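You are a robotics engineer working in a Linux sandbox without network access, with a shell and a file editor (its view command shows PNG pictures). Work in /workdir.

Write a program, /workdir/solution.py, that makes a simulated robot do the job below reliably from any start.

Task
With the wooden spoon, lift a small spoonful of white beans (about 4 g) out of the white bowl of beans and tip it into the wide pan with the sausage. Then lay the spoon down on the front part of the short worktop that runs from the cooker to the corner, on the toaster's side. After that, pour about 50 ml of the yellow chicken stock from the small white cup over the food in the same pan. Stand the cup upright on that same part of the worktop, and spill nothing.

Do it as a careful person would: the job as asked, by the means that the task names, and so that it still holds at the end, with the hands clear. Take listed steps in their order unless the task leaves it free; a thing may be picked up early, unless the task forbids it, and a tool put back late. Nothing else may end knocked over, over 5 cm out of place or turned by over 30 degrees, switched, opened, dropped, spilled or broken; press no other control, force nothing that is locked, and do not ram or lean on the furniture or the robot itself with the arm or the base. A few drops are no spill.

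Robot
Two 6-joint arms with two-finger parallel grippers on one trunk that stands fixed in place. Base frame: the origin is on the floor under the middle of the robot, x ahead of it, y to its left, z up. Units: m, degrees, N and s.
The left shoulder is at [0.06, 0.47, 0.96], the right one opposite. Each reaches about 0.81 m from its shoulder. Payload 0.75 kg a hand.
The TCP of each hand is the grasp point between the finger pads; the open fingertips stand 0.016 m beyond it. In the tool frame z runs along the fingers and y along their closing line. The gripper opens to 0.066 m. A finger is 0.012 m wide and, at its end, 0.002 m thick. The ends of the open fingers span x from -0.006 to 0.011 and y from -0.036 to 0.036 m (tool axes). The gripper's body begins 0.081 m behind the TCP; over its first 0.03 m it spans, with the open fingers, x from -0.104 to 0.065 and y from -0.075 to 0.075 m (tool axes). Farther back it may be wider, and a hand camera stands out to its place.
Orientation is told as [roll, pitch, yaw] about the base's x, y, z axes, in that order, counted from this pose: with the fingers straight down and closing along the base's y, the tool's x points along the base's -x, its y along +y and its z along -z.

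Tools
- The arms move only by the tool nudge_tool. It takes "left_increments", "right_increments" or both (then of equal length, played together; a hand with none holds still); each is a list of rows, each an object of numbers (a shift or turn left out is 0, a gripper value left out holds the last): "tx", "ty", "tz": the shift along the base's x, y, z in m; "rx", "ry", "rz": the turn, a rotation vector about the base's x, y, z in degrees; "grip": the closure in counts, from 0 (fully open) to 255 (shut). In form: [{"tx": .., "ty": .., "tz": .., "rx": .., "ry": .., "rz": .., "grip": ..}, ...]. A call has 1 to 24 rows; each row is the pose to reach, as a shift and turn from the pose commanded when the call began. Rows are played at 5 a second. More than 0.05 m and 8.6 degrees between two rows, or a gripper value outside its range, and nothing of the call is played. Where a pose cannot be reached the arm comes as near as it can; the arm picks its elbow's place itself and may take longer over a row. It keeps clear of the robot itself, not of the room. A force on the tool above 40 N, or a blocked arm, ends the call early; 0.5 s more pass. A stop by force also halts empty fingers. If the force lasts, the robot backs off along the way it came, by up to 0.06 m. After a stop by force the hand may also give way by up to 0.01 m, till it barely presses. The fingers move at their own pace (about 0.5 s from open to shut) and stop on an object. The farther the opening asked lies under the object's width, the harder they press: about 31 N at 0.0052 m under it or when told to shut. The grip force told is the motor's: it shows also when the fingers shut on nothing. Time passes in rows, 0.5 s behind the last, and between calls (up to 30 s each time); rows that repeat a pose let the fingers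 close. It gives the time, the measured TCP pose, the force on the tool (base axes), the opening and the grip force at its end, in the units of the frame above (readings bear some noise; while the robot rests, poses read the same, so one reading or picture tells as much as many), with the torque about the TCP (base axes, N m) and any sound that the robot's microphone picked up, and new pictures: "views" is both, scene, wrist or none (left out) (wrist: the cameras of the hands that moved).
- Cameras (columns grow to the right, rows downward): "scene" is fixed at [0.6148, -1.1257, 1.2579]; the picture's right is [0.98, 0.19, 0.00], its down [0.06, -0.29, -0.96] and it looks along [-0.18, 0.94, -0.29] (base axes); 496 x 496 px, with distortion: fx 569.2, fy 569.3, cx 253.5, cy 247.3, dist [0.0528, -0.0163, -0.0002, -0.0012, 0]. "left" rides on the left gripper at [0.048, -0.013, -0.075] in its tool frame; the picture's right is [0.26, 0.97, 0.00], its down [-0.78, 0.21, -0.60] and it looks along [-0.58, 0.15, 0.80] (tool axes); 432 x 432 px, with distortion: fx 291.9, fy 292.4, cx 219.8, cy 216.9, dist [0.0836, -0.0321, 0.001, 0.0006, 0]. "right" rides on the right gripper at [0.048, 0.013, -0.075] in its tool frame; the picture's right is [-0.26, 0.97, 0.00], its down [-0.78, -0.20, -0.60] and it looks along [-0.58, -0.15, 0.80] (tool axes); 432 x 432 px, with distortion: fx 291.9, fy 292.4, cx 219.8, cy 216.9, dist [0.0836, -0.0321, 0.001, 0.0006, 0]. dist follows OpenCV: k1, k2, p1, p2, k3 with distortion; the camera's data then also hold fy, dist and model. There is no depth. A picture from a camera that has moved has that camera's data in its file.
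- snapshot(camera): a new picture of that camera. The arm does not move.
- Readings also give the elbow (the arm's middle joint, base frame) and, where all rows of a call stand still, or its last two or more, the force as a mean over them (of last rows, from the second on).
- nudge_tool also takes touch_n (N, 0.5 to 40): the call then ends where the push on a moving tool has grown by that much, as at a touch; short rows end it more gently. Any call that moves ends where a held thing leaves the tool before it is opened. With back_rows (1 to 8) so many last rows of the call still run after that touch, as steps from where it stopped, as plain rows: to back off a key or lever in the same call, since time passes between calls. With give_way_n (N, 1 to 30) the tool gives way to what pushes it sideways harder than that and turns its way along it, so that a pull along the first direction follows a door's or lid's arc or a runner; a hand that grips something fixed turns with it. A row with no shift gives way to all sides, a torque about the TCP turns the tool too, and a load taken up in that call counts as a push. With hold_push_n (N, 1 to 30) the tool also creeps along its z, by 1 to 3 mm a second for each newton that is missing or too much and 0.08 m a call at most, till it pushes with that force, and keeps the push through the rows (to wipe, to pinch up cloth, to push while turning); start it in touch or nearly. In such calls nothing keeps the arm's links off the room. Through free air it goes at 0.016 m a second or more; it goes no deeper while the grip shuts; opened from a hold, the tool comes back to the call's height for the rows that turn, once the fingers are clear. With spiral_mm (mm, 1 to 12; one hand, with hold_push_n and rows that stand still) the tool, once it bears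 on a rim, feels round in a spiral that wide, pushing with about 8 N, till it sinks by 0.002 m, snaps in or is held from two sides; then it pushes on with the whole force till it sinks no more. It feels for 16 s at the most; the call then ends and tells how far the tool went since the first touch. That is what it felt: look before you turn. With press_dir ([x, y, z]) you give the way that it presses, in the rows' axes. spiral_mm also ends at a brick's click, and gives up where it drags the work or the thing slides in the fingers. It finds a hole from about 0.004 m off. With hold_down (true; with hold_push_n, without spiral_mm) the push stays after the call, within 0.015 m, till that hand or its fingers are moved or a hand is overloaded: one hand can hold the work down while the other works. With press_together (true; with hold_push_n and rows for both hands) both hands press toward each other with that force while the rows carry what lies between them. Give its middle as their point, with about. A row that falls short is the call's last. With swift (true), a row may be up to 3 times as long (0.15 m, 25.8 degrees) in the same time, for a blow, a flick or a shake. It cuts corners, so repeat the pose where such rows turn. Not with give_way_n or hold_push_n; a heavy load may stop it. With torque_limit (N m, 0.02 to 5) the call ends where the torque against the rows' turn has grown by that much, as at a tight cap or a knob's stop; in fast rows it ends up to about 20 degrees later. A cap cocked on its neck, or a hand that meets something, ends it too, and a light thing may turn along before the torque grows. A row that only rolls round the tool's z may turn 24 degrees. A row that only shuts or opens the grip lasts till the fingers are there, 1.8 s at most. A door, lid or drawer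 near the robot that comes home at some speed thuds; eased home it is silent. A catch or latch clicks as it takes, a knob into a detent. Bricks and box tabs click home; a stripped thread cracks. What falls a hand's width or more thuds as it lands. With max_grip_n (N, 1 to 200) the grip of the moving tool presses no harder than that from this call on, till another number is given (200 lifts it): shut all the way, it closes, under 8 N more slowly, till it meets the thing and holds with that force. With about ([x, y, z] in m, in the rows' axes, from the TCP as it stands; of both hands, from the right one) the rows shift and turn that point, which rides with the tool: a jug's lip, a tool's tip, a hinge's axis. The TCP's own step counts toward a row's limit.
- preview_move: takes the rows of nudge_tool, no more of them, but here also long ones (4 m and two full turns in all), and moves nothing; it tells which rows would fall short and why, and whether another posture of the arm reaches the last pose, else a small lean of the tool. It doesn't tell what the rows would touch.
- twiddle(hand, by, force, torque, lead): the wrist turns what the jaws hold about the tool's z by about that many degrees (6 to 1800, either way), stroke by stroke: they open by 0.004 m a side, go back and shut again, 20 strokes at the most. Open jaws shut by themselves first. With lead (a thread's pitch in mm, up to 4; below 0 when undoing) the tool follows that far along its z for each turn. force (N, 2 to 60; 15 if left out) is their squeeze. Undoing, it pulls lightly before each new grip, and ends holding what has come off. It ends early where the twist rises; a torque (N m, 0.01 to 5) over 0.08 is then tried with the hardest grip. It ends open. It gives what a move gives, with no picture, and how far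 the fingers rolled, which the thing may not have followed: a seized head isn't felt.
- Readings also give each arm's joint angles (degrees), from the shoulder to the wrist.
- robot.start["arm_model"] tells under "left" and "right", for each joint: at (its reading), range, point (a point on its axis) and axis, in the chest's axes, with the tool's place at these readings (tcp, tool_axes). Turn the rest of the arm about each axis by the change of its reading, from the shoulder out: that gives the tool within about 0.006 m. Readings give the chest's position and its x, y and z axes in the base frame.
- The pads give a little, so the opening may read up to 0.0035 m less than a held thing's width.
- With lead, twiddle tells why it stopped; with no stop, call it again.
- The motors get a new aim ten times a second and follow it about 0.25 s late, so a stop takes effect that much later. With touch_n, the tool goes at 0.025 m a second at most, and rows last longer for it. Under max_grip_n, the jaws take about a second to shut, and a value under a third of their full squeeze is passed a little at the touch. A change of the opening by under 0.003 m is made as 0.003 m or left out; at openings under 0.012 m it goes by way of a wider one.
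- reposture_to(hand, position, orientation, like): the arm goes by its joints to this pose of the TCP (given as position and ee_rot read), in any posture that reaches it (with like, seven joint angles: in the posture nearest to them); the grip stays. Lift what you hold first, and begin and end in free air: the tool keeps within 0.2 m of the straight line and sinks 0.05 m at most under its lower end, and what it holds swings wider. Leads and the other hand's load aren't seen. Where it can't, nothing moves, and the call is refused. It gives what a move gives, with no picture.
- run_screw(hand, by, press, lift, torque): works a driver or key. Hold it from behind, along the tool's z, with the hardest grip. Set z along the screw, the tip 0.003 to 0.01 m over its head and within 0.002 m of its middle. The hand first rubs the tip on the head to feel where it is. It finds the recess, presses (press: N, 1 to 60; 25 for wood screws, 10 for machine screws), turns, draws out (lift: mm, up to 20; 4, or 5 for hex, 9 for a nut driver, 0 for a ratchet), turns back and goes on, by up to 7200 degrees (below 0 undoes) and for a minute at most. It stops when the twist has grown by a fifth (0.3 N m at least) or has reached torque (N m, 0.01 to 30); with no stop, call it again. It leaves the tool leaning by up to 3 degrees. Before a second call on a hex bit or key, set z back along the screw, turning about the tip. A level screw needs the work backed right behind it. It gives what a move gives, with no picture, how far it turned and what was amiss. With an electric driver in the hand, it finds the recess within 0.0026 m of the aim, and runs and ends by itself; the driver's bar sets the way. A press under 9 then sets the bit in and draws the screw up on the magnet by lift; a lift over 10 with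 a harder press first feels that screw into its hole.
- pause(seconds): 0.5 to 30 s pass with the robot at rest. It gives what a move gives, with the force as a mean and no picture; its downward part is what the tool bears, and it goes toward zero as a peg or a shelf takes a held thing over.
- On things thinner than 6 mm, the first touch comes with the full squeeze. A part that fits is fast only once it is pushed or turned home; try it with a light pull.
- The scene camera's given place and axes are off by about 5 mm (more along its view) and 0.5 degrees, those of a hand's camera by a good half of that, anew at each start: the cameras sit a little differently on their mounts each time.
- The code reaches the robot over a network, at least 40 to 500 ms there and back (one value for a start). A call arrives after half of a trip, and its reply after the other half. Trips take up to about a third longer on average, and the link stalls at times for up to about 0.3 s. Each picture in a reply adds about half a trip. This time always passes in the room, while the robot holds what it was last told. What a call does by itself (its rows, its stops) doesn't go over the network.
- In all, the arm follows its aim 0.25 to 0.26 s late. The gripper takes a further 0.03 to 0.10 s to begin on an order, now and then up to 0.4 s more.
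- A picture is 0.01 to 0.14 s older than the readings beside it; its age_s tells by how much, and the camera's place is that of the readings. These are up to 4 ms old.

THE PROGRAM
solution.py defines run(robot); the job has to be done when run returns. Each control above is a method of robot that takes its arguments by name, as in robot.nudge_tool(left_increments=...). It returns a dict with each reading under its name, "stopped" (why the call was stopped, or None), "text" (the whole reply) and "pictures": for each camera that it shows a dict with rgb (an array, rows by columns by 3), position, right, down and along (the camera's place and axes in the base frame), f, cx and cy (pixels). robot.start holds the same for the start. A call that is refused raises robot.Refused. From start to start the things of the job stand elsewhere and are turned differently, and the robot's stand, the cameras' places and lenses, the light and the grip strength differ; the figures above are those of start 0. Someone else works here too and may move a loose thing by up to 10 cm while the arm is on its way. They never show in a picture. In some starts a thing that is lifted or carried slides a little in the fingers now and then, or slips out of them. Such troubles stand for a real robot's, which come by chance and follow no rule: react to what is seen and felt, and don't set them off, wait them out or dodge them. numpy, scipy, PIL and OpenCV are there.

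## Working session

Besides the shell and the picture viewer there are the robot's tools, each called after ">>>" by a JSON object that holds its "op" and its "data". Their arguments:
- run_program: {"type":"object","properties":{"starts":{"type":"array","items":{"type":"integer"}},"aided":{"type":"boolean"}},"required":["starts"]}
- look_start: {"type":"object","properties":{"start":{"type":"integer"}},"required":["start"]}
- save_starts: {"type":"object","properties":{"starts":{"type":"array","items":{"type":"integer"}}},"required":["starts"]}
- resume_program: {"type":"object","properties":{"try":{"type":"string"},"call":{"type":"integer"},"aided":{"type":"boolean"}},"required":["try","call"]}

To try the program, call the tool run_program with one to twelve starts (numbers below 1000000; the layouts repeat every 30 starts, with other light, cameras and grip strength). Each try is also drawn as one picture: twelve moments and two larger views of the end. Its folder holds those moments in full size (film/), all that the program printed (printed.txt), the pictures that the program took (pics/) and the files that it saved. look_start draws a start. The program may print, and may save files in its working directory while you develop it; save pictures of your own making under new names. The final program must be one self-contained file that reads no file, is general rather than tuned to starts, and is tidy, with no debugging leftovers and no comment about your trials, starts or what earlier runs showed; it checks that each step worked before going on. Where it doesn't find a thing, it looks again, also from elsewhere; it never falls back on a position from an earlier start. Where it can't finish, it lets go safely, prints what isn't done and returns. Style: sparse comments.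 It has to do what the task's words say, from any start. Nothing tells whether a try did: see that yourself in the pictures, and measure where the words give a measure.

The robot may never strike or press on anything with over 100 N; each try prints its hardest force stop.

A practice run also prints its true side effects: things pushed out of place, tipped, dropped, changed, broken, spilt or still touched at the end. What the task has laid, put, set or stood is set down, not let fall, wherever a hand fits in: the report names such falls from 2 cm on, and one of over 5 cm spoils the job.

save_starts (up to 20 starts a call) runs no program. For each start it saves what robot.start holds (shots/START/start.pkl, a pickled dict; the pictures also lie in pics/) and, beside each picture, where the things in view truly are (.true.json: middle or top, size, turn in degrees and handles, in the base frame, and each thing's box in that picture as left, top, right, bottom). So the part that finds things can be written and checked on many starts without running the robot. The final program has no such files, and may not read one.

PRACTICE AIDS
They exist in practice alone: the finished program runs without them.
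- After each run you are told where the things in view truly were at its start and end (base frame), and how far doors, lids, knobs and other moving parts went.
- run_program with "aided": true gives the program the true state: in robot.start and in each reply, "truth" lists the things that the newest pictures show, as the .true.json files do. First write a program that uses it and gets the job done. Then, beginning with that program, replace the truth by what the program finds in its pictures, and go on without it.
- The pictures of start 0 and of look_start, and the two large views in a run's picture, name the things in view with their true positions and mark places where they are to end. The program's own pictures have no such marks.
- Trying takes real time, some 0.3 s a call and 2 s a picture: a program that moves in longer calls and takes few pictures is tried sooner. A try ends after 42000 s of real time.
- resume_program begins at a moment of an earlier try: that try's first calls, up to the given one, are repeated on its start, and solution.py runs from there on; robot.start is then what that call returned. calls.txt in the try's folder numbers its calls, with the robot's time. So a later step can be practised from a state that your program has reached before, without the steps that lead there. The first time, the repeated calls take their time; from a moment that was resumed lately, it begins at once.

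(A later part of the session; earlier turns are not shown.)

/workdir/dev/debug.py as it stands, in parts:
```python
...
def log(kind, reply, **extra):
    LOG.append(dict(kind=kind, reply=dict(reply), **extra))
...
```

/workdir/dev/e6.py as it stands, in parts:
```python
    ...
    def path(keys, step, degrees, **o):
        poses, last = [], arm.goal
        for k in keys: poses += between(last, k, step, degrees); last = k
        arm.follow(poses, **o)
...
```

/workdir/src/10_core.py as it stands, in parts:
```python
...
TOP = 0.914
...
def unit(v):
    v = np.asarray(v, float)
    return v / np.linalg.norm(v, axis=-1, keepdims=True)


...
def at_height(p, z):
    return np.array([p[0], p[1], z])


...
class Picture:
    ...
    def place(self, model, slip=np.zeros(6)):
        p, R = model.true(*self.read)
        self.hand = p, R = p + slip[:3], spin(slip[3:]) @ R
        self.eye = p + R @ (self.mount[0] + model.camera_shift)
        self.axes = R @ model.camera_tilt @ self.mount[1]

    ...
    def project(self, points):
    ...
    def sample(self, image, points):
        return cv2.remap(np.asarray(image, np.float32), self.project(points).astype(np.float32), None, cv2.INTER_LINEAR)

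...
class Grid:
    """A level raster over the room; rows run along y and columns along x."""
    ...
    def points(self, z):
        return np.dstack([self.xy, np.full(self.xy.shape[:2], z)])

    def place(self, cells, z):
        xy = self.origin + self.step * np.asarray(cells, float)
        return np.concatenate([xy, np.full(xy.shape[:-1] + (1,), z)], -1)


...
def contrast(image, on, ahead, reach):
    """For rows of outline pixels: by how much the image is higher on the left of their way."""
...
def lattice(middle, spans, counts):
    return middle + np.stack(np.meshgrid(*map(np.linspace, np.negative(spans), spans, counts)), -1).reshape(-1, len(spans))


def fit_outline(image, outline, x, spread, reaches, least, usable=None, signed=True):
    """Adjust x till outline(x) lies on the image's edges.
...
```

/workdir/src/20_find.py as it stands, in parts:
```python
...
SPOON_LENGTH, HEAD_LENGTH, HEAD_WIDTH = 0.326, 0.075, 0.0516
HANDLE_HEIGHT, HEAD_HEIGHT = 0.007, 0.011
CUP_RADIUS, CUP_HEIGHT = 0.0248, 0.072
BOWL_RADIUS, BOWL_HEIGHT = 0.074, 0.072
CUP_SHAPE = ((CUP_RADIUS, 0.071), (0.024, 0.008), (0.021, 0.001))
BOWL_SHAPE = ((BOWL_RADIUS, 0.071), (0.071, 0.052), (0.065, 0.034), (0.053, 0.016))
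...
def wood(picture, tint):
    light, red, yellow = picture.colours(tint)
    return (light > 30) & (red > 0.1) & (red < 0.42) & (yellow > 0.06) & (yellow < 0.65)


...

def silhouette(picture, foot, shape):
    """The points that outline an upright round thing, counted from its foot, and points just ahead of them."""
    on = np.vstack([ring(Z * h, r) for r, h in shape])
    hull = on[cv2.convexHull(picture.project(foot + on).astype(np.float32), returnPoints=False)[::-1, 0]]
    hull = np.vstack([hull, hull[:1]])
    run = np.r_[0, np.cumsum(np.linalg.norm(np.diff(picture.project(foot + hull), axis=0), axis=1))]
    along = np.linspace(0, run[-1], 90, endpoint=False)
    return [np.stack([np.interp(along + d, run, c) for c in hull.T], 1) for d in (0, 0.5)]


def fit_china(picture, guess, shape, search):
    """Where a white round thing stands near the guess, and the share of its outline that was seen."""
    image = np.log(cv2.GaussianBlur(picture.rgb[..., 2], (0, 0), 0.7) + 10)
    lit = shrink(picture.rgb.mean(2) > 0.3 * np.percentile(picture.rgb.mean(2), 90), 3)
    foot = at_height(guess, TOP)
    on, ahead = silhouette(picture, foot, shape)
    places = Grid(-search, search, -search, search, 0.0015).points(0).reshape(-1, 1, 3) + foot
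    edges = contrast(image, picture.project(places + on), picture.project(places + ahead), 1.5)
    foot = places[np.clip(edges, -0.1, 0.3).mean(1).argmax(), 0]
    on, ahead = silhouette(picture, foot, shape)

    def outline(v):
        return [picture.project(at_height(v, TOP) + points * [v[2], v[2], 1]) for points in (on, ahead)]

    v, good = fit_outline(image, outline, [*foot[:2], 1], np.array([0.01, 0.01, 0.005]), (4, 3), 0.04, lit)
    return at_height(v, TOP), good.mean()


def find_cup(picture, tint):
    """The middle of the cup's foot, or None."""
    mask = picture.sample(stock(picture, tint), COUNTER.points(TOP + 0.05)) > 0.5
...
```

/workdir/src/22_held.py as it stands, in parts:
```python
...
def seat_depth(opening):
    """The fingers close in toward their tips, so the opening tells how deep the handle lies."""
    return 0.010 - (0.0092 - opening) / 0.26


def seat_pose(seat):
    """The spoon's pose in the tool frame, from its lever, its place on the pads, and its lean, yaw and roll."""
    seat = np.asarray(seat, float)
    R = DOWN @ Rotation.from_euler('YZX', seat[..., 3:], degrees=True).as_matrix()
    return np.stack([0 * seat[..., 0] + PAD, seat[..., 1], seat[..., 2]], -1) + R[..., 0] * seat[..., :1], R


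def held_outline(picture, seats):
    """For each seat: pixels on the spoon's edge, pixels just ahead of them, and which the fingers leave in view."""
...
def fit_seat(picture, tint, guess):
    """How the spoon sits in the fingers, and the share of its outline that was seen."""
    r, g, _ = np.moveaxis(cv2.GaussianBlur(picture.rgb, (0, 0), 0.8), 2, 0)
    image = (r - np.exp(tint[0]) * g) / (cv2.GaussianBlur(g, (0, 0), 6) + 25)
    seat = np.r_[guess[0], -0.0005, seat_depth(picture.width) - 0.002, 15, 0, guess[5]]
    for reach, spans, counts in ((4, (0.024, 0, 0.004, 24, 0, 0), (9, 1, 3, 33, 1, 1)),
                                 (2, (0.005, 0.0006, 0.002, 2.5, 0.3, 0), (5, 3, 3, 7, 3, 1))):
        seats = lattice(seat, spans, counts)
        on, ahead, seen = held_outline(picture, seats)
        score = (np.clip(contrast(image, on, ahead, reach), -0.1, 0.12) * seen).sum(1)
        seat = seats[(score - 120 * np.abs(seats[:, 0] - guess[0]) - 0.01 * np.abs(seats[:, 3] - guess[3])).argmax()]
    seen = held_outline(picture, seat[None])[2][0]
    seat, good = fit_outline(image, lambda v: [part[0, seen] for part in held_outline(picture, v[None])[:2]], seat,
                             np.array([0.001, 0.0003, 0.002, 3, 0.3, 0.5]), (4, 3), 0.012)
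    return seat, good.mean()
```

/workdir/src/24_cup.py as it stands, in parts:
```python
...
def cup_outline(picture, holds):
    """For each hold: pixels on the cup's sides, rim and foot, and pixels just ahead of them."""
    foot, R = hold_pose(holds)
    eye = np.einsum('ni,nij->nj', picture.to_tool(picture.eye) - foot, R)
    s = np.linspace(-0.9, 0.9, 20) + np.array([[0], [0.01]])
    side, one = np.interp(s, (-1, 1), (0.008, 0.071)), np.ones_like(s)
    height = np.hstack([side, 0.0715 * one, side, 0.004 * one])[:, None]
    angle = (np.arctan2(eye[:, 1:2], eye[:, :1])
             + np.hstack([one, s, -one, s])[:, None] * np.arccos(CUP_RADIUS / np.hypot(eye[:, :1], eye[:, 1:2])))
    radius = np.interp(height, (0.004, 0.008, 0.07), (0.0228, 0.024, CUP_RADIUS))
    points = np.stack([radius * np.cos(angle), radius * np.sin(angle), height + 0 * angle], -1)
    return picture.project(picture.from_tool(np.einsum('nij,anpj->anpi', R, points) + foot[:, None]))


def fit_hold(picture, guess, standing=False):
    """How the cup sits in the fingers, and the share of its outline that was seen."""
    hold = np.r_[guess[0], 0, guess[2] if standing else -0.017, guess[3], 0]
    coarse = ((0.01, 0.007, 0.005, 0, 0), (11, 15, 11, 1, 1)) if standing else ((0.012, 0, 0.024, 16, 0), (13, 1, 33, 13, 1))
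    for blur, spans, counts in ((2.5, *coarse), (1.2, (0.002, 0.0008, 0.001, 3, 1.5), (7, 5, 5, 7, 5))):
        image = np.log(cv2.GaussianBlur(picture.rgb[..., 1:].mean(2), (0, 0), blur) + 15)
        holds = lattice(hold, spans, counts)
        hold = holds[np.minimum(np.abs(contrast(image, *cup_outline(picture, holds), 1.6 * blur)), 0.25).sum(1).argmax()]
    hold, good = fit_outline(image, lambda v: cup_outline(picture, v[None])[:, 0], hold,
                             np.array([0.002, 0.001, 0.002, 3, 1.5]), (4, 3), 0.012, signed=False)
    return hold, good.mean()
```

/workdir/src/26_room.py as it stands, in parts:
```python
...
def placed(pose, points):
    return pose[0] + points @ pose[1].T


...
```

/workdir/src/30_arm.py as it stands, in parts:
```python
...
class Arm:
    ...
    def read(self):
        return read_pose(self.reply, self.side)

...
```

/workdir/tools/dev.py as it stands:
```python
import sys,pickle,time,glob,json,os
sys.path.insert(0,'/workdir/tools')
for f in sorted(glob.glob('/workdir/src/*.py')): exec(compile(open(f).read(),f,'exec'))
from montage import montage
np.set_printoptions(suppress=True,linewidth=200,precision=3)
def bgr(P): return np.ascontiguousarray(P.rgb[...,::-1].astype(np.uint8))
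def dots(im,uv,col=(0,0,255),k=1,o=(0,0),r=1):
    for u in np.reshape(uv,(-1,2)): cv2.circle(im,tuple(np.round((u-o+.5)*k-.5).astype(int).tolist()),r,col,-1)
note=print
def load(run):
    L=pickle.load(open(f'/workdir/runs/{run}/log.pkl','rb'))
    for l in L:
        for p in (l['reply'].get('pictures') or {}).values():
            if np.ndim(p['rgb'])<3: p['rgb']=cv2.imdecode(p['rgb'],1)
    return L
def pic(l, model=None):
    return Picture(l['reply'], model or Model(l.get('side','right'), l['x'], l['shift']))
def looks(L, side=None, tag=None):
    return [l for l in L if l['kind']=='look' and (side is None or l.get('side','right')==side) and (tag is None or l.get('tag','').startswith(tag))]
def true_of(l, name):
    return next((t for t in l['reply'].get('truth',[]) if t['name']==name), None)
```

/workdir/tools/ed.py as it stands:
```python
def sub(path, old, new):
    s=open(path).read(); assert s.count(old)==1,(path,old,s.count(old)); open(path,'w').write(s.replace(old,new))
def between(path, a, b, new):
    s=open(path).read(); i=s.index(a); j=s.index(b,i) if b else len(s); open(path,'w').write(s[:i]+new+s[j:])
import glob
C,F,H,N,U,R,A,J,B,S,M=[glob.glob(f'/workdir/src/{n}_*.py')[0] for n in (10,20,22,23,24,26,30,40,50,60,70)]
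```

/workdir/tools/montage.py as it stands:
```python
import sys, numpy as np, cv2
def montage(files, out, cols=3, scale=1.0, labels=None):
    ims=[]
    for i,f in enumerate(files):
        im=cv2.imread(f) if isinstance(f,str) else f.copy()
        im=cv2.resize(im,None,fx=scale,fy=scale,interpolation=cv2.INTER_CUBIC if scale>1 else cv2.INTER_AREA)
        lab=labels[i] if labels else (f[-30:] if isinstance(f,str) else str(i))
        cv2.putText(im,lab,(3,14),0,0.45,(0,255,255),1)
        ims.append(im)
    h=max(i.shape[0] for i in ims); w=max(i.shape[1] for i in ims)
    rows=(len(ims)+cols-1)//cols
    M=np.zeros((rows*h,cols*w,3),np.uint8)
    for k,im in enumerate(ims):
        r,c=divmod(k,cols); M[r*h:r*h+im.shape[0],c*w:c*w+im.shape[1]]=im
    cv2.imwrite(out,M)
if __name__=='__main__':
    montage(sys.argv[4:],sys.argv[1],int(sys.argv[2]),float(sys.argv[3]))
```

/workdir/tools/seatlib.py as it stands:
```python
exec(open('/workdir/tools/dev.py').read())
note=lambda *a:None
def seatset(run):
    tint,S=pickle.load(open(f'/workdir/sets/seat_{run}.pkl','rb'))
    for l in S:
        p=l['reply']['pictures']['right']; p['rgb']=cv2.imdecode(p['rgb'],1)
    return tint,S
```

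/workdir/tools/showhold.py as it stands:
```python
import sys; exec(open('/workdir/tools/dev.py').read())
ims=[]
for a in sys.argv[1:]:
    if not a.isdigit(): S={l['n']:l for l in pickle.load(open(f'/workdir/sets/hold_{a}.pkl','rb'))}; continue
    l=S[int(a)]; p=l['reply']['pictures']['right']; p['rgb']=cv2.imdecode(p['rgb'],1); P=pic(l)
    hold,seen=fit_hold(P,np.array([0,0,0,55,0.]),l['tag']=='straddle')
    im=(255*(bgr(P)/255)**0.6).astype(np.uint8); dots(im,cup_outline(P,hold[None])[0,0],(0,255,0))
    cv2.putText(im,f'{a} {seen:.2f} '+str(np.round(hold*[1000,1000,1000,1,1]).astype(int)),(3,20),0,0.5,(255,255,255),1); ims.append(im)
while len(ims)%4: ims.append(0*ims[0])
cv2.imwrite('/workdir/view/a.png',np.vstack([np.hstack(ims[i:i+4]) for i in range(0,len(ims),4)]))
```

View /workdir/view/a.png

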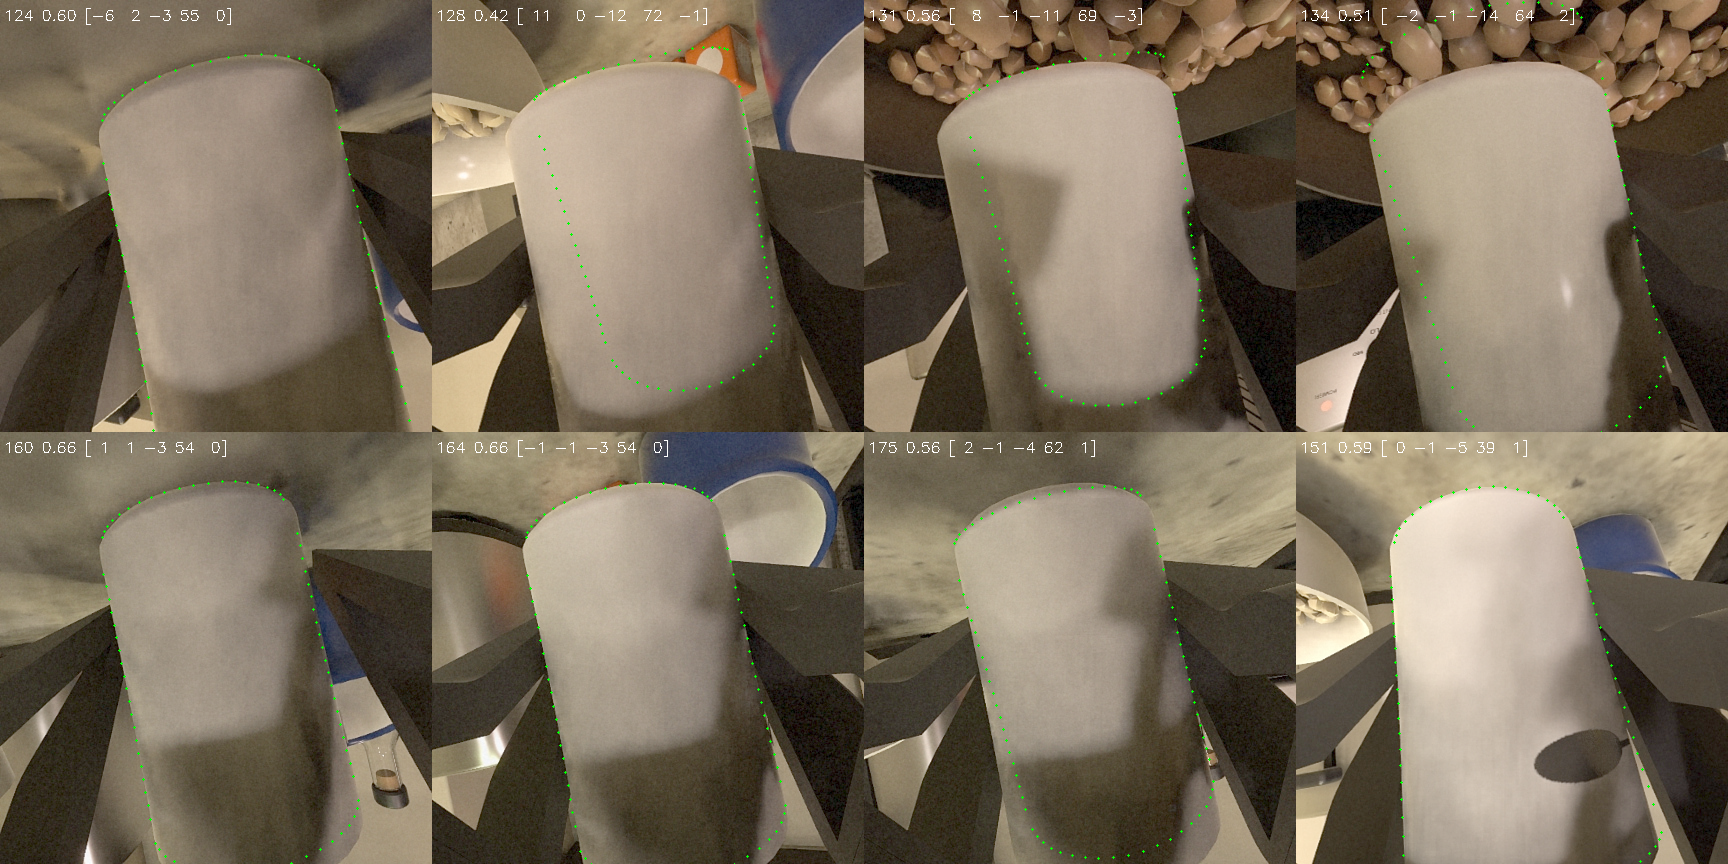

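```bash
cd /workdir && python3 - <<'E'
exec(open('tools/ed.py').read())
sub(U,"height = np.hstack([side, 0.0715 * one, side, 0.004 * one])[:, None]","height = np.hstack([side, 0.0715 * one, side, 0.0005 + 0.004 * s ** 4])[:, None]")
sub(U,"np.interp(height, (0.004, 0.008, 0.07), (0.0228, 0.024, CUP_RADIUS))","np.interp(height, (0.0005, 0.003, 0.008, 0.07), (0.021, 0.0232, 0.024, CUP_RADIUS))")
between(U,"def fit_hold",None,'''def fit_hold(picture, guess, spans):
    """How the cup sits in the fingers, within so much of the guess, and the share of its outline that was seen.

    Only sharp edges count, as the hand throws soft shadows on the cup.
    """
    image = np.log(cv2.GaussianBlur(picture.rgb[..., 1:].mean(2), (0, 0), 1.0) + 15)
    sides, steps, hold = np.arange(80) // 20 % 2 == 0, np.array([0.001, 0.0004, 0.0002, 1.5, 0.75]), guess
    for part, span in ((sides, np.multiply(spans, [1, 1, 0, 1, 1])), (~sides, [0.001, 0, spans[2], 1.5, 0])):
        holds = lattice(hold, span, 2 * np.round(span / steps).astype(int) + 1)
        near, far = (contrast(image, *cup_outline(picture, holds)[:, :, part], reach) for reach in (2, 6))
        score = np.clip(np.abs(near) - 0.5 * np.abs(far - near), 0, 0.1).sum(1)
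        hold = holds[(score - np.abs(holds - guess) @ [10, 0, 4, 0.01, 0]).argmax()]
    hold, good = fit_outline(image, lambda v: cup_outline(picture, v[None])[:, 0], hold,
                             np.array([0.001, 0.0005, 0.001, 1.5, 1]), (3,), 0.012, signed=False)
    return hold, good.mean()
''')
E
cat > tools/holdeval.py <<'E'
exec(open('/workdir/tools/dev.py').read())
import multiprocessing as mp
cv2.setNumThreads(1); note=lambda *a:None
def one(f):
    out=[os.path.basename(f)[5:-4]]; T=[]
    for l in pickle.load(open(f,'rb')):
        if l['tag'] not in('straddle','held'): continue
        p=l['reply']['pictures']['right']; p['rgb']=cv2.imdecode(p['rgb'],1); P=pic(l); lean=np.degrees(np.arccos(-P.hand[1][2,2])); t=time.time()
        if l['tag']=='straddle': h,g=fit_hold(P,np.array([0,0,(lean-55)*0.0003,lean,0]),(0.012,0.007,0.008,1.5,0.75)); first=True; out.append(f'\n  S{lean:.0f}')
        elif first: h,g=fit_hold(P,np.r_[h[0],-0.0005,h[2:4],0],(0.006,0.002,0.005,3,1.5)); first=False
        else: h,g=fit_hold(P,h,(0.012,0.0004,0.045,18,0.75))
        T.append(time.time()-t)
        out.append(f'{h[0]*1000:.0f},{h[2]*1000:.0f},a{h[3]:.0f}g{g*10:.0f}')
    return ' '.join(out)+(f' t{np.max(T):.1f}' if T else '')
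with mp.Pool(2) as pool: print('\n'.join(pool.map(one,sorted(glob.glob('/workdir/sets/hold_'+(sys.argv[1] if len(sys.argv)>1 else '')+'*')))))
E
OMP_NUM_THREADS=1 python3 tools/holdeval.py
```

```text
028_start0 
  S55 2,-7,a55g5 2,-7,a55g4 -1,-1,a51g5 0,-6,a53g7 -1,3,a54g6 -0,3,a55g6 -0,3,a55g6 
  S55 -10,0,a56g6 -11,1,a55g6 -11,3,a54g5 -12,4,a54g5 -11,2,a55g6 -11,2,a54g6 -11,1,a55g6 t0.7
028_start10
028_start3 
  S55 -2,1,a55g6 -2,1,a55g7 -6,-37,a55g5 -6,-37,a55g6 -6,-38,a55g6 -7,-38,a53g6 -6,-38,a53g5 t0.6
028_start31 
  S30 -2,-9,a32g7 -3,-9,a31g6 -2,-8,a31g6 -2,-8,a31g6 -3,-9,a31g6 -3,-10,a30g7 -3,-9,a31g6 
  S55 1,1,a56g7 2,1,a56g7 2,2,a56g7 2,1,a55g7 1,-0,a56g7 1,0,a56g6 2,1,a55g7 1,2,a56g6 1,1,a55g7 t0.6
028_start36
028_start45 
  S40 2,-3,a41g6 0,-3,a41g6 1,-3,a41g7 0,-3,a41g7 1,-3,a40g7 1,-3,a40g6 1,-3,a40g6 t0.7
028_start46 
  S55 -7,-0,a55g7 -8,0,a55g6 -8,0,a55g6 -8,0,a55g6 -8,1,a55g7 -8,-0,a55g6 -8,0,a55g7 -8,0,a55g6 -8,0,a55g6 -9,1,a56g6 -8,0,a55g6 -8,-0,a56g7 
  S55 -9,1,a57g6 -9,2,a55g6 -9,2,a55g6 -10,2,a55g6 -9,2,a55g6 -9,2,a55g6 -10,2,a55g6 -9,1,a55g6 -9,1,a55g6 
  S55 2,0,a56g6 -0,0,a56g6 -1,0,a54g6 -0,-0,a55g7 -0,-0,a55g7 -0,0,a56g7 -0,0,a55g7 -0,-0,a55g7 
  S55 3,-0,a56g6 2,1,a56g7 3,1,a56g6 4,2,a54g6 3,2,a55g6 2,-0,a55g7 2,-12,a58g5 3,0,a56g7 2,0,a55g7 3,-0,a56g7 3,0,a55g7 2,-1,a56g7 t0.6
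028_start53 
  S55 -9,0,a57g7 -10,1,a56g6 -10,1,a56g6 -12,1,a56g6 -12,1,a57g6 -12,1,a55g4 -12,1,a56g6 -12,-1,a56g6 t0.6
028_start58 
  S55 -0,-0,a55g7 -1,-0,a55g6 -1,-0,a55g7 -0,-1,a57g6 -1,-0,a55g7 -0,-1,a57g6 -2,0,a55g7 -1,-1,a55g7 -1,-0,a55g7 t0.5
028_start9 
  S55 2,2,a55g6 1,3,a57g6 
  S55 0,-1,a56g6 -1,-1,a57g6 -1,0,a57g6 -0,-2,a57g6 -2,-1,a56g7 0,-2,a57g6 -0,-2,a57g6 -1,-2,a56g7 -1,-1,a56g6 -1,0,a57g6 t0.5
```

```bash
cd /workdir && sed -i "s/fit_hold(P,np.array(\[0,0,0,55,0.\]),l\['tag'\]=='straddle')/fit_hold(P,np.array([0,-0.0007,0,55,0.]),(0.012,0.007,0.008,1.5,0.75) if l['tag']=='straddle' else (0.012,0.0004,0.045,18,0.75))/" tools/showhold.py && python3 tools/showhold.py 028_start0 307 309 313 318
```

```text
(no output)
```

View /workdir/view/a.png

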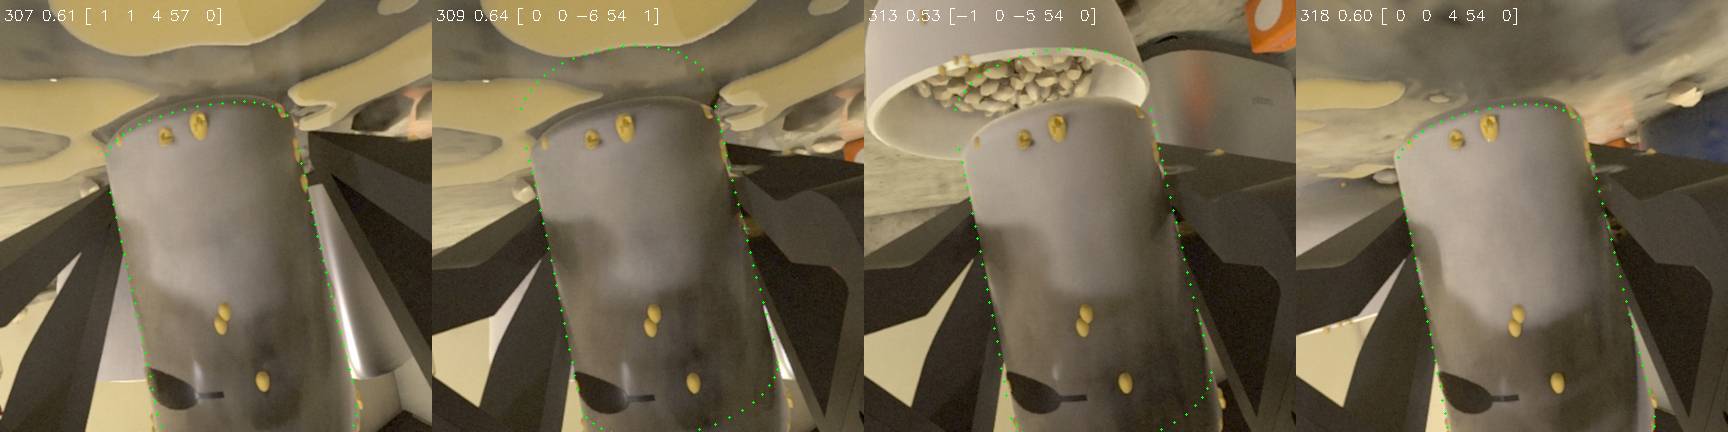

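```bash
cd /workdir && python3 - <<'E'
exec(open('tools/ed.py').read())
sub(U,"        near, far = (contrast(image, *cup_outline(picture, holds)[:, :, part], reach) for reach in (2, 6))\n",
"        outline = cup_outline(picture, holds)[:, :, part]\n        near, far = (cv2.blur(contrast(image, *outline, reach), (5, 1)) for reach in (2, 6))\n")
E
OMP_NUM_THREADS=1 python3 tools/holdeval.py 028_start0;  OMP_NUM_THREADS=1 python3 tools/holdeval.py 028_start46 | tail -1; OMP_NUM_THREADS=1 python3 tools/holdeval.py 028_start3.
cat > tools/hovereval.py <<'E'
exec(open('/workdir/tools/dev.py').read())
note=lambda *a:None
for f in sorted(glob.glob('/workdir/sets/hold_*')):
    out=[]
    for l in pickle.load(open(f,'rb')):
        if l['tag']!='hover' or len(out)>4: continue
        p=l['reply']['pictures']['right']; p['rgb']=cv2.imdecode(p['rgb'],1); P=pic(l)
        foot,g=fit_china(P,l['cup'],CUP_SHAPE,0.015,*eval(sys.argv[1])); w=unit(P.hand[1][:,2]*[1,1,0]); d=(foot-l['cup'])*1000
        out.append(f'{d@w:.0f},{d@np.cross(Z,w):.0f},{d[2]:.0f}g{g*100:.0f}')
    print(f[19:-4],' '.join(out))
E
python3 tools/hovereval.py '()'
```

```text
028_start0 
  S55 -3,3,a56g5 -0,2,a53g5 -0,-2,a54g5 -0,4,a55g6 -1,3,a54g6 -1,4,a56g6 -1,4,a56g6 
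  S55 -10,-0,a56g7 -10,1,a56g6 -12,3,a54g5 -11,2,a57g6 -11,2,a55g6 -11,2,a55g6 -11,1,a55g6 t0.4
  S55 5,-1,a54g6 3,1,a56g6 2,1,a56g6 3,2,a55g7 2,-15,a55g4 3,-16,a52g6 1,1,a53g5 2,1,a55g6 2,0,a55g7 3,-0,a56g7 3,-0,a56g7 3,-1,a56g7 t0.4
028_start3 
  S55 -2,1,a56g6 -3,1,a55g6 -6,-38,a56g4 -6,-37,a55g6 -7,-37,a54g6 -6,-38,a54g6 -6,-38,a53g6 t0.3
028_start0 -0,0,0g30 -1,0,0g33 -0,-0,0g44 13,-4,0g44 12,-4,0g40
028_start10 1,-0,0g24 2,-1,0g24 2,-1,0g24 2,-1,0g24 2,-1,0g24
028_start3 1,1,0g51 -2,1,0g31 -2,1,0g31 -1,0,0g31 -2,1,0g31
028_start31 1,0,0g62 -1,-0,0g57
028_start36 
028_start45 -2,-0,0g34 -1,1,0g31 -1,-0,0g68 -1,1,0g33 10,-3,0g46
028_start46 6,-3,0g52 11,-4,0g53 -1,-0,0g58 11,-3,0g59 12,-3,0g56
028_start53 8,-3,0g51
028_start58 -1,1,0g54
028_start9 -0,-0,0g46 0,-0,0g52
```

```bash
cd /workdir && python3 - <<'E'
exec(open('tools/ed.py').read())
between(F,"    places = Grid(-search, search","def find_cup",'''    n = 2 * round(search / 0.0015) + 1
    for spans, counts in (((search, search, 0), (n, n, 1)), ((0.009, 0.009, 0.003), (19, 19, 7))):
        places = lattice(foot, spans, counts)[:, None]
        edges = contrast(image, picture.project(places + on), picture.project(places + ahead), 1.5)
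        foot = places[(np.clip(edges, -0.1, 0.3).mean(1) - 4 * np.abs(places[:, 0, 2] - TOP)).argmax(), 0]
        on, ahead = silhouette(picture, foot, shape)

    def outline(v):
        return [picture.project(v[:3] + points * [v[3], v[3], 1]) for points in (on, ahead)]

    v, good = fit_outline(image, outline, [*foot, 1], np.array([0.01, 0.01, 0.0005, 0.005]), (4, 3), 0.04, lit)
    note('china z', round(v[2] - TOP, 4), round(v[3], 3))  #D
    return at_height(v, TOP), good.mean()


''')
E
sed -i "s/^note=lambda \*a:None/Zs=[]; note=lambda *a:Zs.append(a)/; s/{d\[2\]:.0f}/{Zs[-1][1]*1000:.1f},{Zs[-1][2]:.2f}/" tools/hovereval.py; python3 tools/hovereval.py '()'
```

```text
028_start0 -4,1,3.0,0.99g50 -4,0,2.8,0.99g52 -3,0,2.9,0.99g58 4,-2,1.7,1.00g51 4,-2,1.6,1.00g51
028_start10 -3,0,3.2,0.99g22 -2,-0,2.6,0.99g27 -2,-0,3.4,1.00g23 -2,-1,2.8,1.00g27 -1,-0,2.4,0.99g26
028_start3 -4,1,3.6,0.98g68 -5,2,3.6,1.00g54 -5,1,3.5,1.00g50 -5,1,3.4,1.00g50 -5,2,3.5,1.00g49
028_start31 -2,0,2.7,0.99g68 -3,0,1.6,0.98g62
028_start36 
028_start45 -1,-0,2.3,1.00g40 -4,1,2.4,0.99g41 -2,-0,2.7,0.99g74 -4,1,2.5,0.99g54 9,-3,0.5,1.00g44
028_start46 -5,-0,2.2,0.99g61 -2,-0,2.3,1.00g50 -2,-0,1.6,0.99g67 -3,-0,2.6,0.99g79 -3,0,2.6,0.99g79
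028_start53 -5,-0,2.3,0.99g64
028_start58 -4,1,2.7,0.98g69
028_start9 -3,0,1.9,0.99g62 -1,-0,1.3,1.00g61
```

```bash
cd /workdir && cat > tools/showhover.py <<'E'
exec(open('/workdir/tools/dev.py').read())
Zs=[]; note=lambda *a:Zs.append(a); ims=[]
for s in sys.argv[1:]:
    l=next(l for l in pickle.load(open(f'/workdir/sets/hold_{s}.pkl','rb')) if l['tag']=='hover')
    p=l['reply']['pictures']['right']; p['rgb']=cv2.imdecode(p['rgb'],1); P=pic(l)
    foot=l['cup']; on,_=silhouette(P,foot,CUP_SHAPE); uv=P.project(foot+on); o=(uv.mean(0)-[72,110]).astype(int)
    im=cv2.resize(bgr(P)[o[1]:o[1]+220,o[0]:o[0]+144],None,fx=3,fy=3,interpolation=cv2.INTER_CUBIC); dots(im,uv,(0,255,0),3,o); ims.append(im)
cv2.imwrite('/workdir/view/a.png',np.hstack(ims))
E
python3 tools/showhover.py 028_start10 028_start3 028_start58
```

```text
(no output)
```

View /workdir/view/a.png

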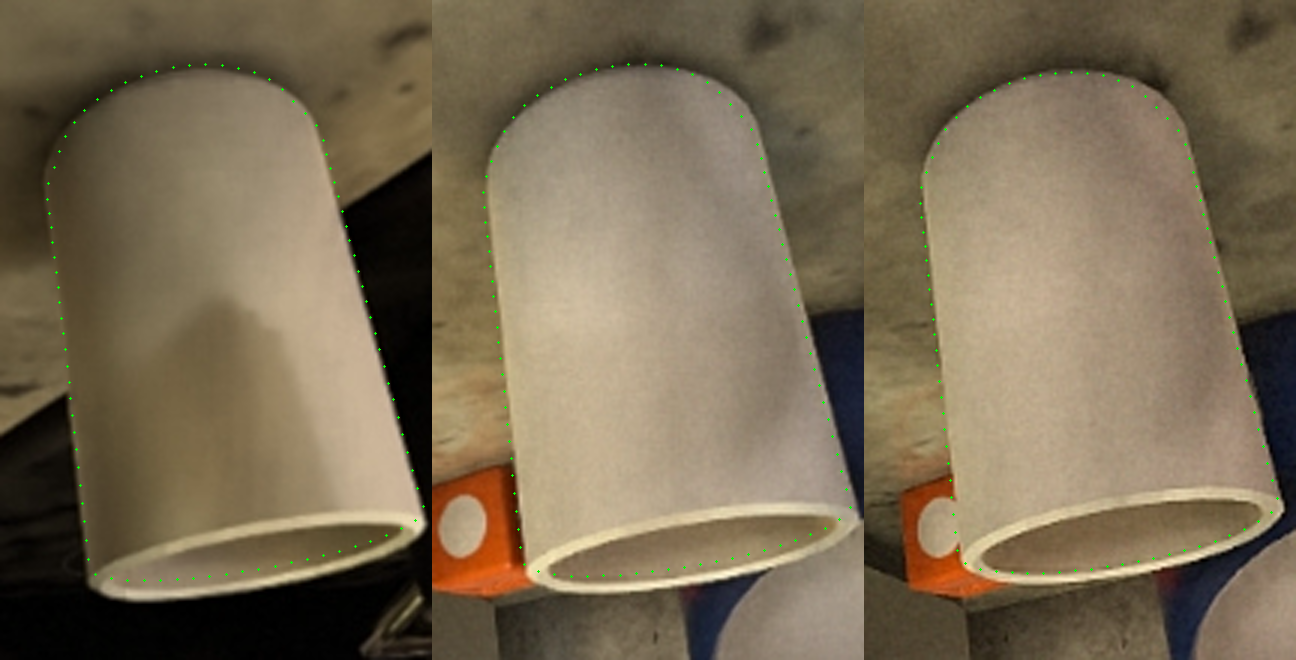

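```bash
cd /workdir && python3 - <<'E'
exec(open('tools/ed.py').read())
between(F,"    n = 2 * round(search / 0.0015) + 1","def find_cup",'''    places = Grid(-search, search, -search, search, 0.0015).points(0).reshape(-1, 1, 3) + foot
    edges = contrast(image, picture.project(places + on), picture.project(places + ahead), 1.5)
    foot = places[np.clip(edges, -0.1, 0.3).mean(1).argmax(), 0]
    on, ahead = silhouette(picture, foot, shape)

    def outline(v):
        return [picture.project(v[:3] + points * [v[3], v[3], 1]) for points in (on, ahead)]

    v, good = fit_outline(image, outline, [*foot, 1], np.array([0.01, 0.01, 0.0002, 0.005]), (4, 3), 0.04, lit)
    note('china z', round(v[2] - TOP, 4), round(v[3], 3))  #D
    return at_height(v, TOP), good.mean()


''')
sub(F,"CUP_SHAPE = ((CUP_RADIUS, 0.071),","CUP_SHAPE = ((0.0243, 0.0725), (CUP_RADIUS, 0.071),")
E
python3 tools/hovereval.py '()'; ls tools
```

```text
028_start0 -1,0,0.6,1.01g50 -1,0,0.6,1.00g58 -1,-0,0.6,1.00g59 -1,-0,0.7,1.00g54 -1,-0,0.7,1.00g56
028_start10 11,1,-0.0,1.00g6 12,1,-0.0,1.00g7 14,1,-0.0,1.00g7 12,0,-0.0,1.00g6 15,1,-0.0,1.00g6
028_start3 -0,1,0.6,1.00g52 12,-3,0.2,1.00g48 9,-2,0.2,1.00g46 4,-1,0.4,1.00g48 7,-1,0.3,1.00g44
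028_start31 -0,0,0.4,1.00g68 -2,-0,0.1,0.99g63
028_start36 
028_start45 -1,-0,0.5,1.00g41 -1,0,0.5,1.00g46 -1,-0,0.5,1.00g78 -1,1,0.6,1.00g56 -1,0,0.7,1.00g58
028_start46 -3,-0,0.4,1.00g67 -1,-0,0.5,1.00g52 -1,-0,0.1,1.00g67 -0,-0,0.6,1.01g77 -1,0,0.7,1.01g73
028_start53 -2,-0,0.4,1.00g66
028_start58 -1,1,0.5,1.00g64
028_start9 -1,-0,0.1,1.00g62 -1,-0,-0.1,1.00g64
brief.py
cnt.py
cups.py
dev.py
dry.py
dry_stubs.py
ed.py
gt.py
holdeval.py
holdset.py
hovereval.py
layouts.py
lever.py
montage.py
moved.py
n.sh
ref0.pkl
roll.py
seateval.py
seatlib.py
seats.py
seatset.py
show.py
showhold.py
showhover.py
showseat.py
track.py
```

```bash
cd /workdir && python3 - <<'E'
import pickle,glob,numpy as np
for f in sorted(glob.glob('sets/seat_*')):
    t,S=pickle.load(open(f,'rb')); print(f[10:-4],[ (l['at'][:3],round(l['lever']*1000)) for l in S[:7]])
E
```

```text
026_start0 [('tak', 109), ('res', 110), ('res', 114), ('sco', 114), ('she', 114), ('to_', 112), ('she', 114)]
026_start10 [('tak', 109), ('res', 110), ('res', 115), ('sco', 115), ('she', 114), ('to_', 114), ('she', 115)]
026_start14 [('tak', 109), ('res', 110), ('res', 113), ('sco', 113), ('she', 113), ('to_', 113), ('she', 113)]
026_start2 [('tak', 110), ('res', 110), ('res', 113), ('sco', 113), ('she', 113), ('to_', 117), ('sco', 112)]
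026_start22 [('tak', 113), ('res', 108), ('res', 106), ('sco', 106), ('she', 106), ('to_', 99), ('she', 106)]
026_start3 [('tak', 109), ('res', 111), ('res', 115), ('sco', 116), ('she', 115), ('to_', 106), ('she', 116)]
026_start7 [('tak', 107), ('res', 109), ('res', 116), ('sco', 115), ('she', 116), ('to_', 113), ('she', 116)]
027_start14 [('tak', 109), ('res', 108), ('res', 114), ('to_', 114), ('to_', 114), ('to_', 114), ('to_', 114)]
027_start22 [('tak', 112), ('res', 108), ('res', 113), ('to_', 106), ('res', 113), ('res', 118), ('to_', 111)]
027_start34 [('tak', 106), ('res', 108), ('res', 112), ('to_', 105), ('to_', 104), ('to_', 105), ('to_', 104)]
027_start9 [('tak', 114), ('res', 112), ('res', 115), ('to_', 118), ('to_', 117), ('to_', 116), ('to_', 115)]
028_start0 [('tak', 109), ('sig', 109), ('res', 109), ('res', 115), ('sco', 115), ('sco', 115), ('sig', 116)]
028_start10 [('tak', 108), ('sig', 109), ('res', 110), ('res', 114), ('sco', 114), ('sco', 113), ('set', 112)]
028_start3 [('tak', 105), ('sig', 109), ('res', 107), ('res', 114), ('sco', 114), ('sco', 114), ('sig', 115)]
028_start31 [('tak', 112), ('sig', 111), ('res', 110), ('res', 114), ('sco', 114), ('sco', 114), ('sig', 113)]
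028_start45 [('tak', 108), ('sig', 108), ('res', 109), ('res', 111), ('sco', 111), ('sco', 111), ('sig', 112)]
028_start46 [('tak', 111), ('sig', 110), ('res', 108), ('res', 114), ('sco', 115), ('sco', 113), ('sig', 113)]
028_start53 [('tak', 109), ('sig', 110), ('res', 109), ('res', 114), ('sco', 115), ('sco', 114), ('sig', 114)]
028_start58 [('tak', 111), ('sig', 110), ('res', 110), ('res', 110), ('sco', 110), ('sco', 110), ('sig', 110)]
028_start9 [('tak', 112), ('sig', 112), ('res', 112), ('res', 112), ('sco', 111), ('sco', 111), ('sig', 111)]
```

```bash
cd /workdir && python3 - <<'E'
exec(open('tools/ed.py').read())
sub(F,"    note('china z', round(v[2] - TOP, 4), round(v[3], 3))  #D\n","")
sub(F,"def silhouette(",'''def handle_shift(picture, tint, head, way):
    """How far to the side the lying spoon's handle is found, or None if it is not about in its place."""
    across = np.cross(Z, way)
    strip = Grid(HEAD_LENGTH / 2 - SPOON_LENGTH, -0.05, -0.016, 0.016, 0.0005)
    points = head - Z * (HEAD_HEIGHT - HANDLE_HEIGHT) + strip.xy @ [way, across]
    mask = picture.sample(wood(picture, tint), points)
    width = mask.sum(0) * strip.step
    whole = (width > 0.007) & (width < 0.016) & (mask[0] + mask[-1] == 0)
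    if whole.sum() * strip.step < 0.03:
        return None
    return across * np.median(np.average(strip.xy[:, whole, 1], 0, mask[:, whole]))


def silhouette(''')
between(H,"    seat = np.r_[guess[0], -0.0005",None,'''    seat = np.r_[guess[0], -0.0005, seat_depth(picture.width) - 0.002, 20, 0, guess[5]]
    for reach, spans, counts in ((4, (0, 0, 0.004, 30, 0, 0), (1, 1, 3, 41, 1, 1)),
                                 (2, (0, 0.0006, 0.002, 2.5, 0.3, 14), (1, 3, 3, 7, 3, 5))):
        seats = lattice(seat, spans, counts)
        on, ahead, seen = held_outline(picture, seats)
        score = (np.clip(contrast(image, on, ahead, reach), -0.1, 0.12) * seen).sum(1)
        seat = seats[(score - 0.01 * np.abs(seats - guess)[:, [3, 5]].sum(1)).argmax()]
    seen = held_outline(picture, seat[None])[2][0]
    seat, good = fit_outline(image, lambda v: [part[0, seen] for part in held_outline(picture, v[None])[:2]], seat,
                             np.array([0.001, 0.0003, 0.002, 3, 0.3, 2]), (4, 3), 0.012)
    return seat, good.mean()
''')
E
cat > tools/seateval2.py <<'E'
exec(open('/workdir/tools/seatlib.py').read())
import multiprocessing as mp
cv2.setNumThreads(1)
def one(f):
    run=os.path.basename(f)[5:-4]; tint,S=seatset(run); out=[]
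    lev=[l['lever'] for l in S]
    for i,l in enumerate(S):
        if l['at'] in('to_station','count'): continue
        P=pic(l); g0=np.r_[np.median(lev[max(0,i-1):i+2])+np.random.default_rng(i).normal(0,0.002),0,0,20 if P.width<0.008 else 0,0,0]
        s,g=fit_seat(P,tint,g0); s2=np.r_[g0[0],0,s[2:4],0,0]
        out.append([s[3]-l['lean'],((P.hand[1]@placed(seat_pose(s2),X*0.03)+P.hand[0])[2]-(l['head']+l['way']*0.03)[2])*1000,g,P.width*1e4,s[3]])
    out=np.array(out); out[:,:2]-=np.median(out[:,:2],axis=0); return out
with mp.Pool(2) as pool: r=np.concatenate(pool.map(one,sorted(glob.glob('/workdir/sets/seat_*'))))
q=lambda v:np.percentile(np.abs(v),[50,90,99]).round(1)
print(len(r),'lean',q(r[:,0]),'tipz',q(r[:,1]),'seen',np.percentile(r[:,2],[1,5,50]).round(2))
print('   out',[f'a{x[4]:.0f}({x[0]:+.0f})z{x[1]:.0f}g{x[2]:.2f}w{x[3]:.0f}' for x in r if abs(x[1])>8 or x[2]<0.55])
E
OMP_NUM_THREADS=1 python3 tools/seateval2.py
```

```text
307 lean [0.3 1.  4.7] tipz [ 1.2  3.7 10.6] seen [0.38 0.59 0.81]
   out ['a37(-5)z2g0.42w62', 'a20(+3)z-10g0.82w63', 'a20(+0)z1g0.51w63', 'a46(+3)z-11g0.47w61', 'a45(-3)z6g0.41w60', 'a12(-31)z59g0.24w28', 'a30(-3)z2g0.38w23', 'a40(+2)z-9g0.69w62', 'a13(-41)z95g0.18w43', 'a38(-16)z33g0.25w46', 'a19(+0)z2g0.49w61']
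```

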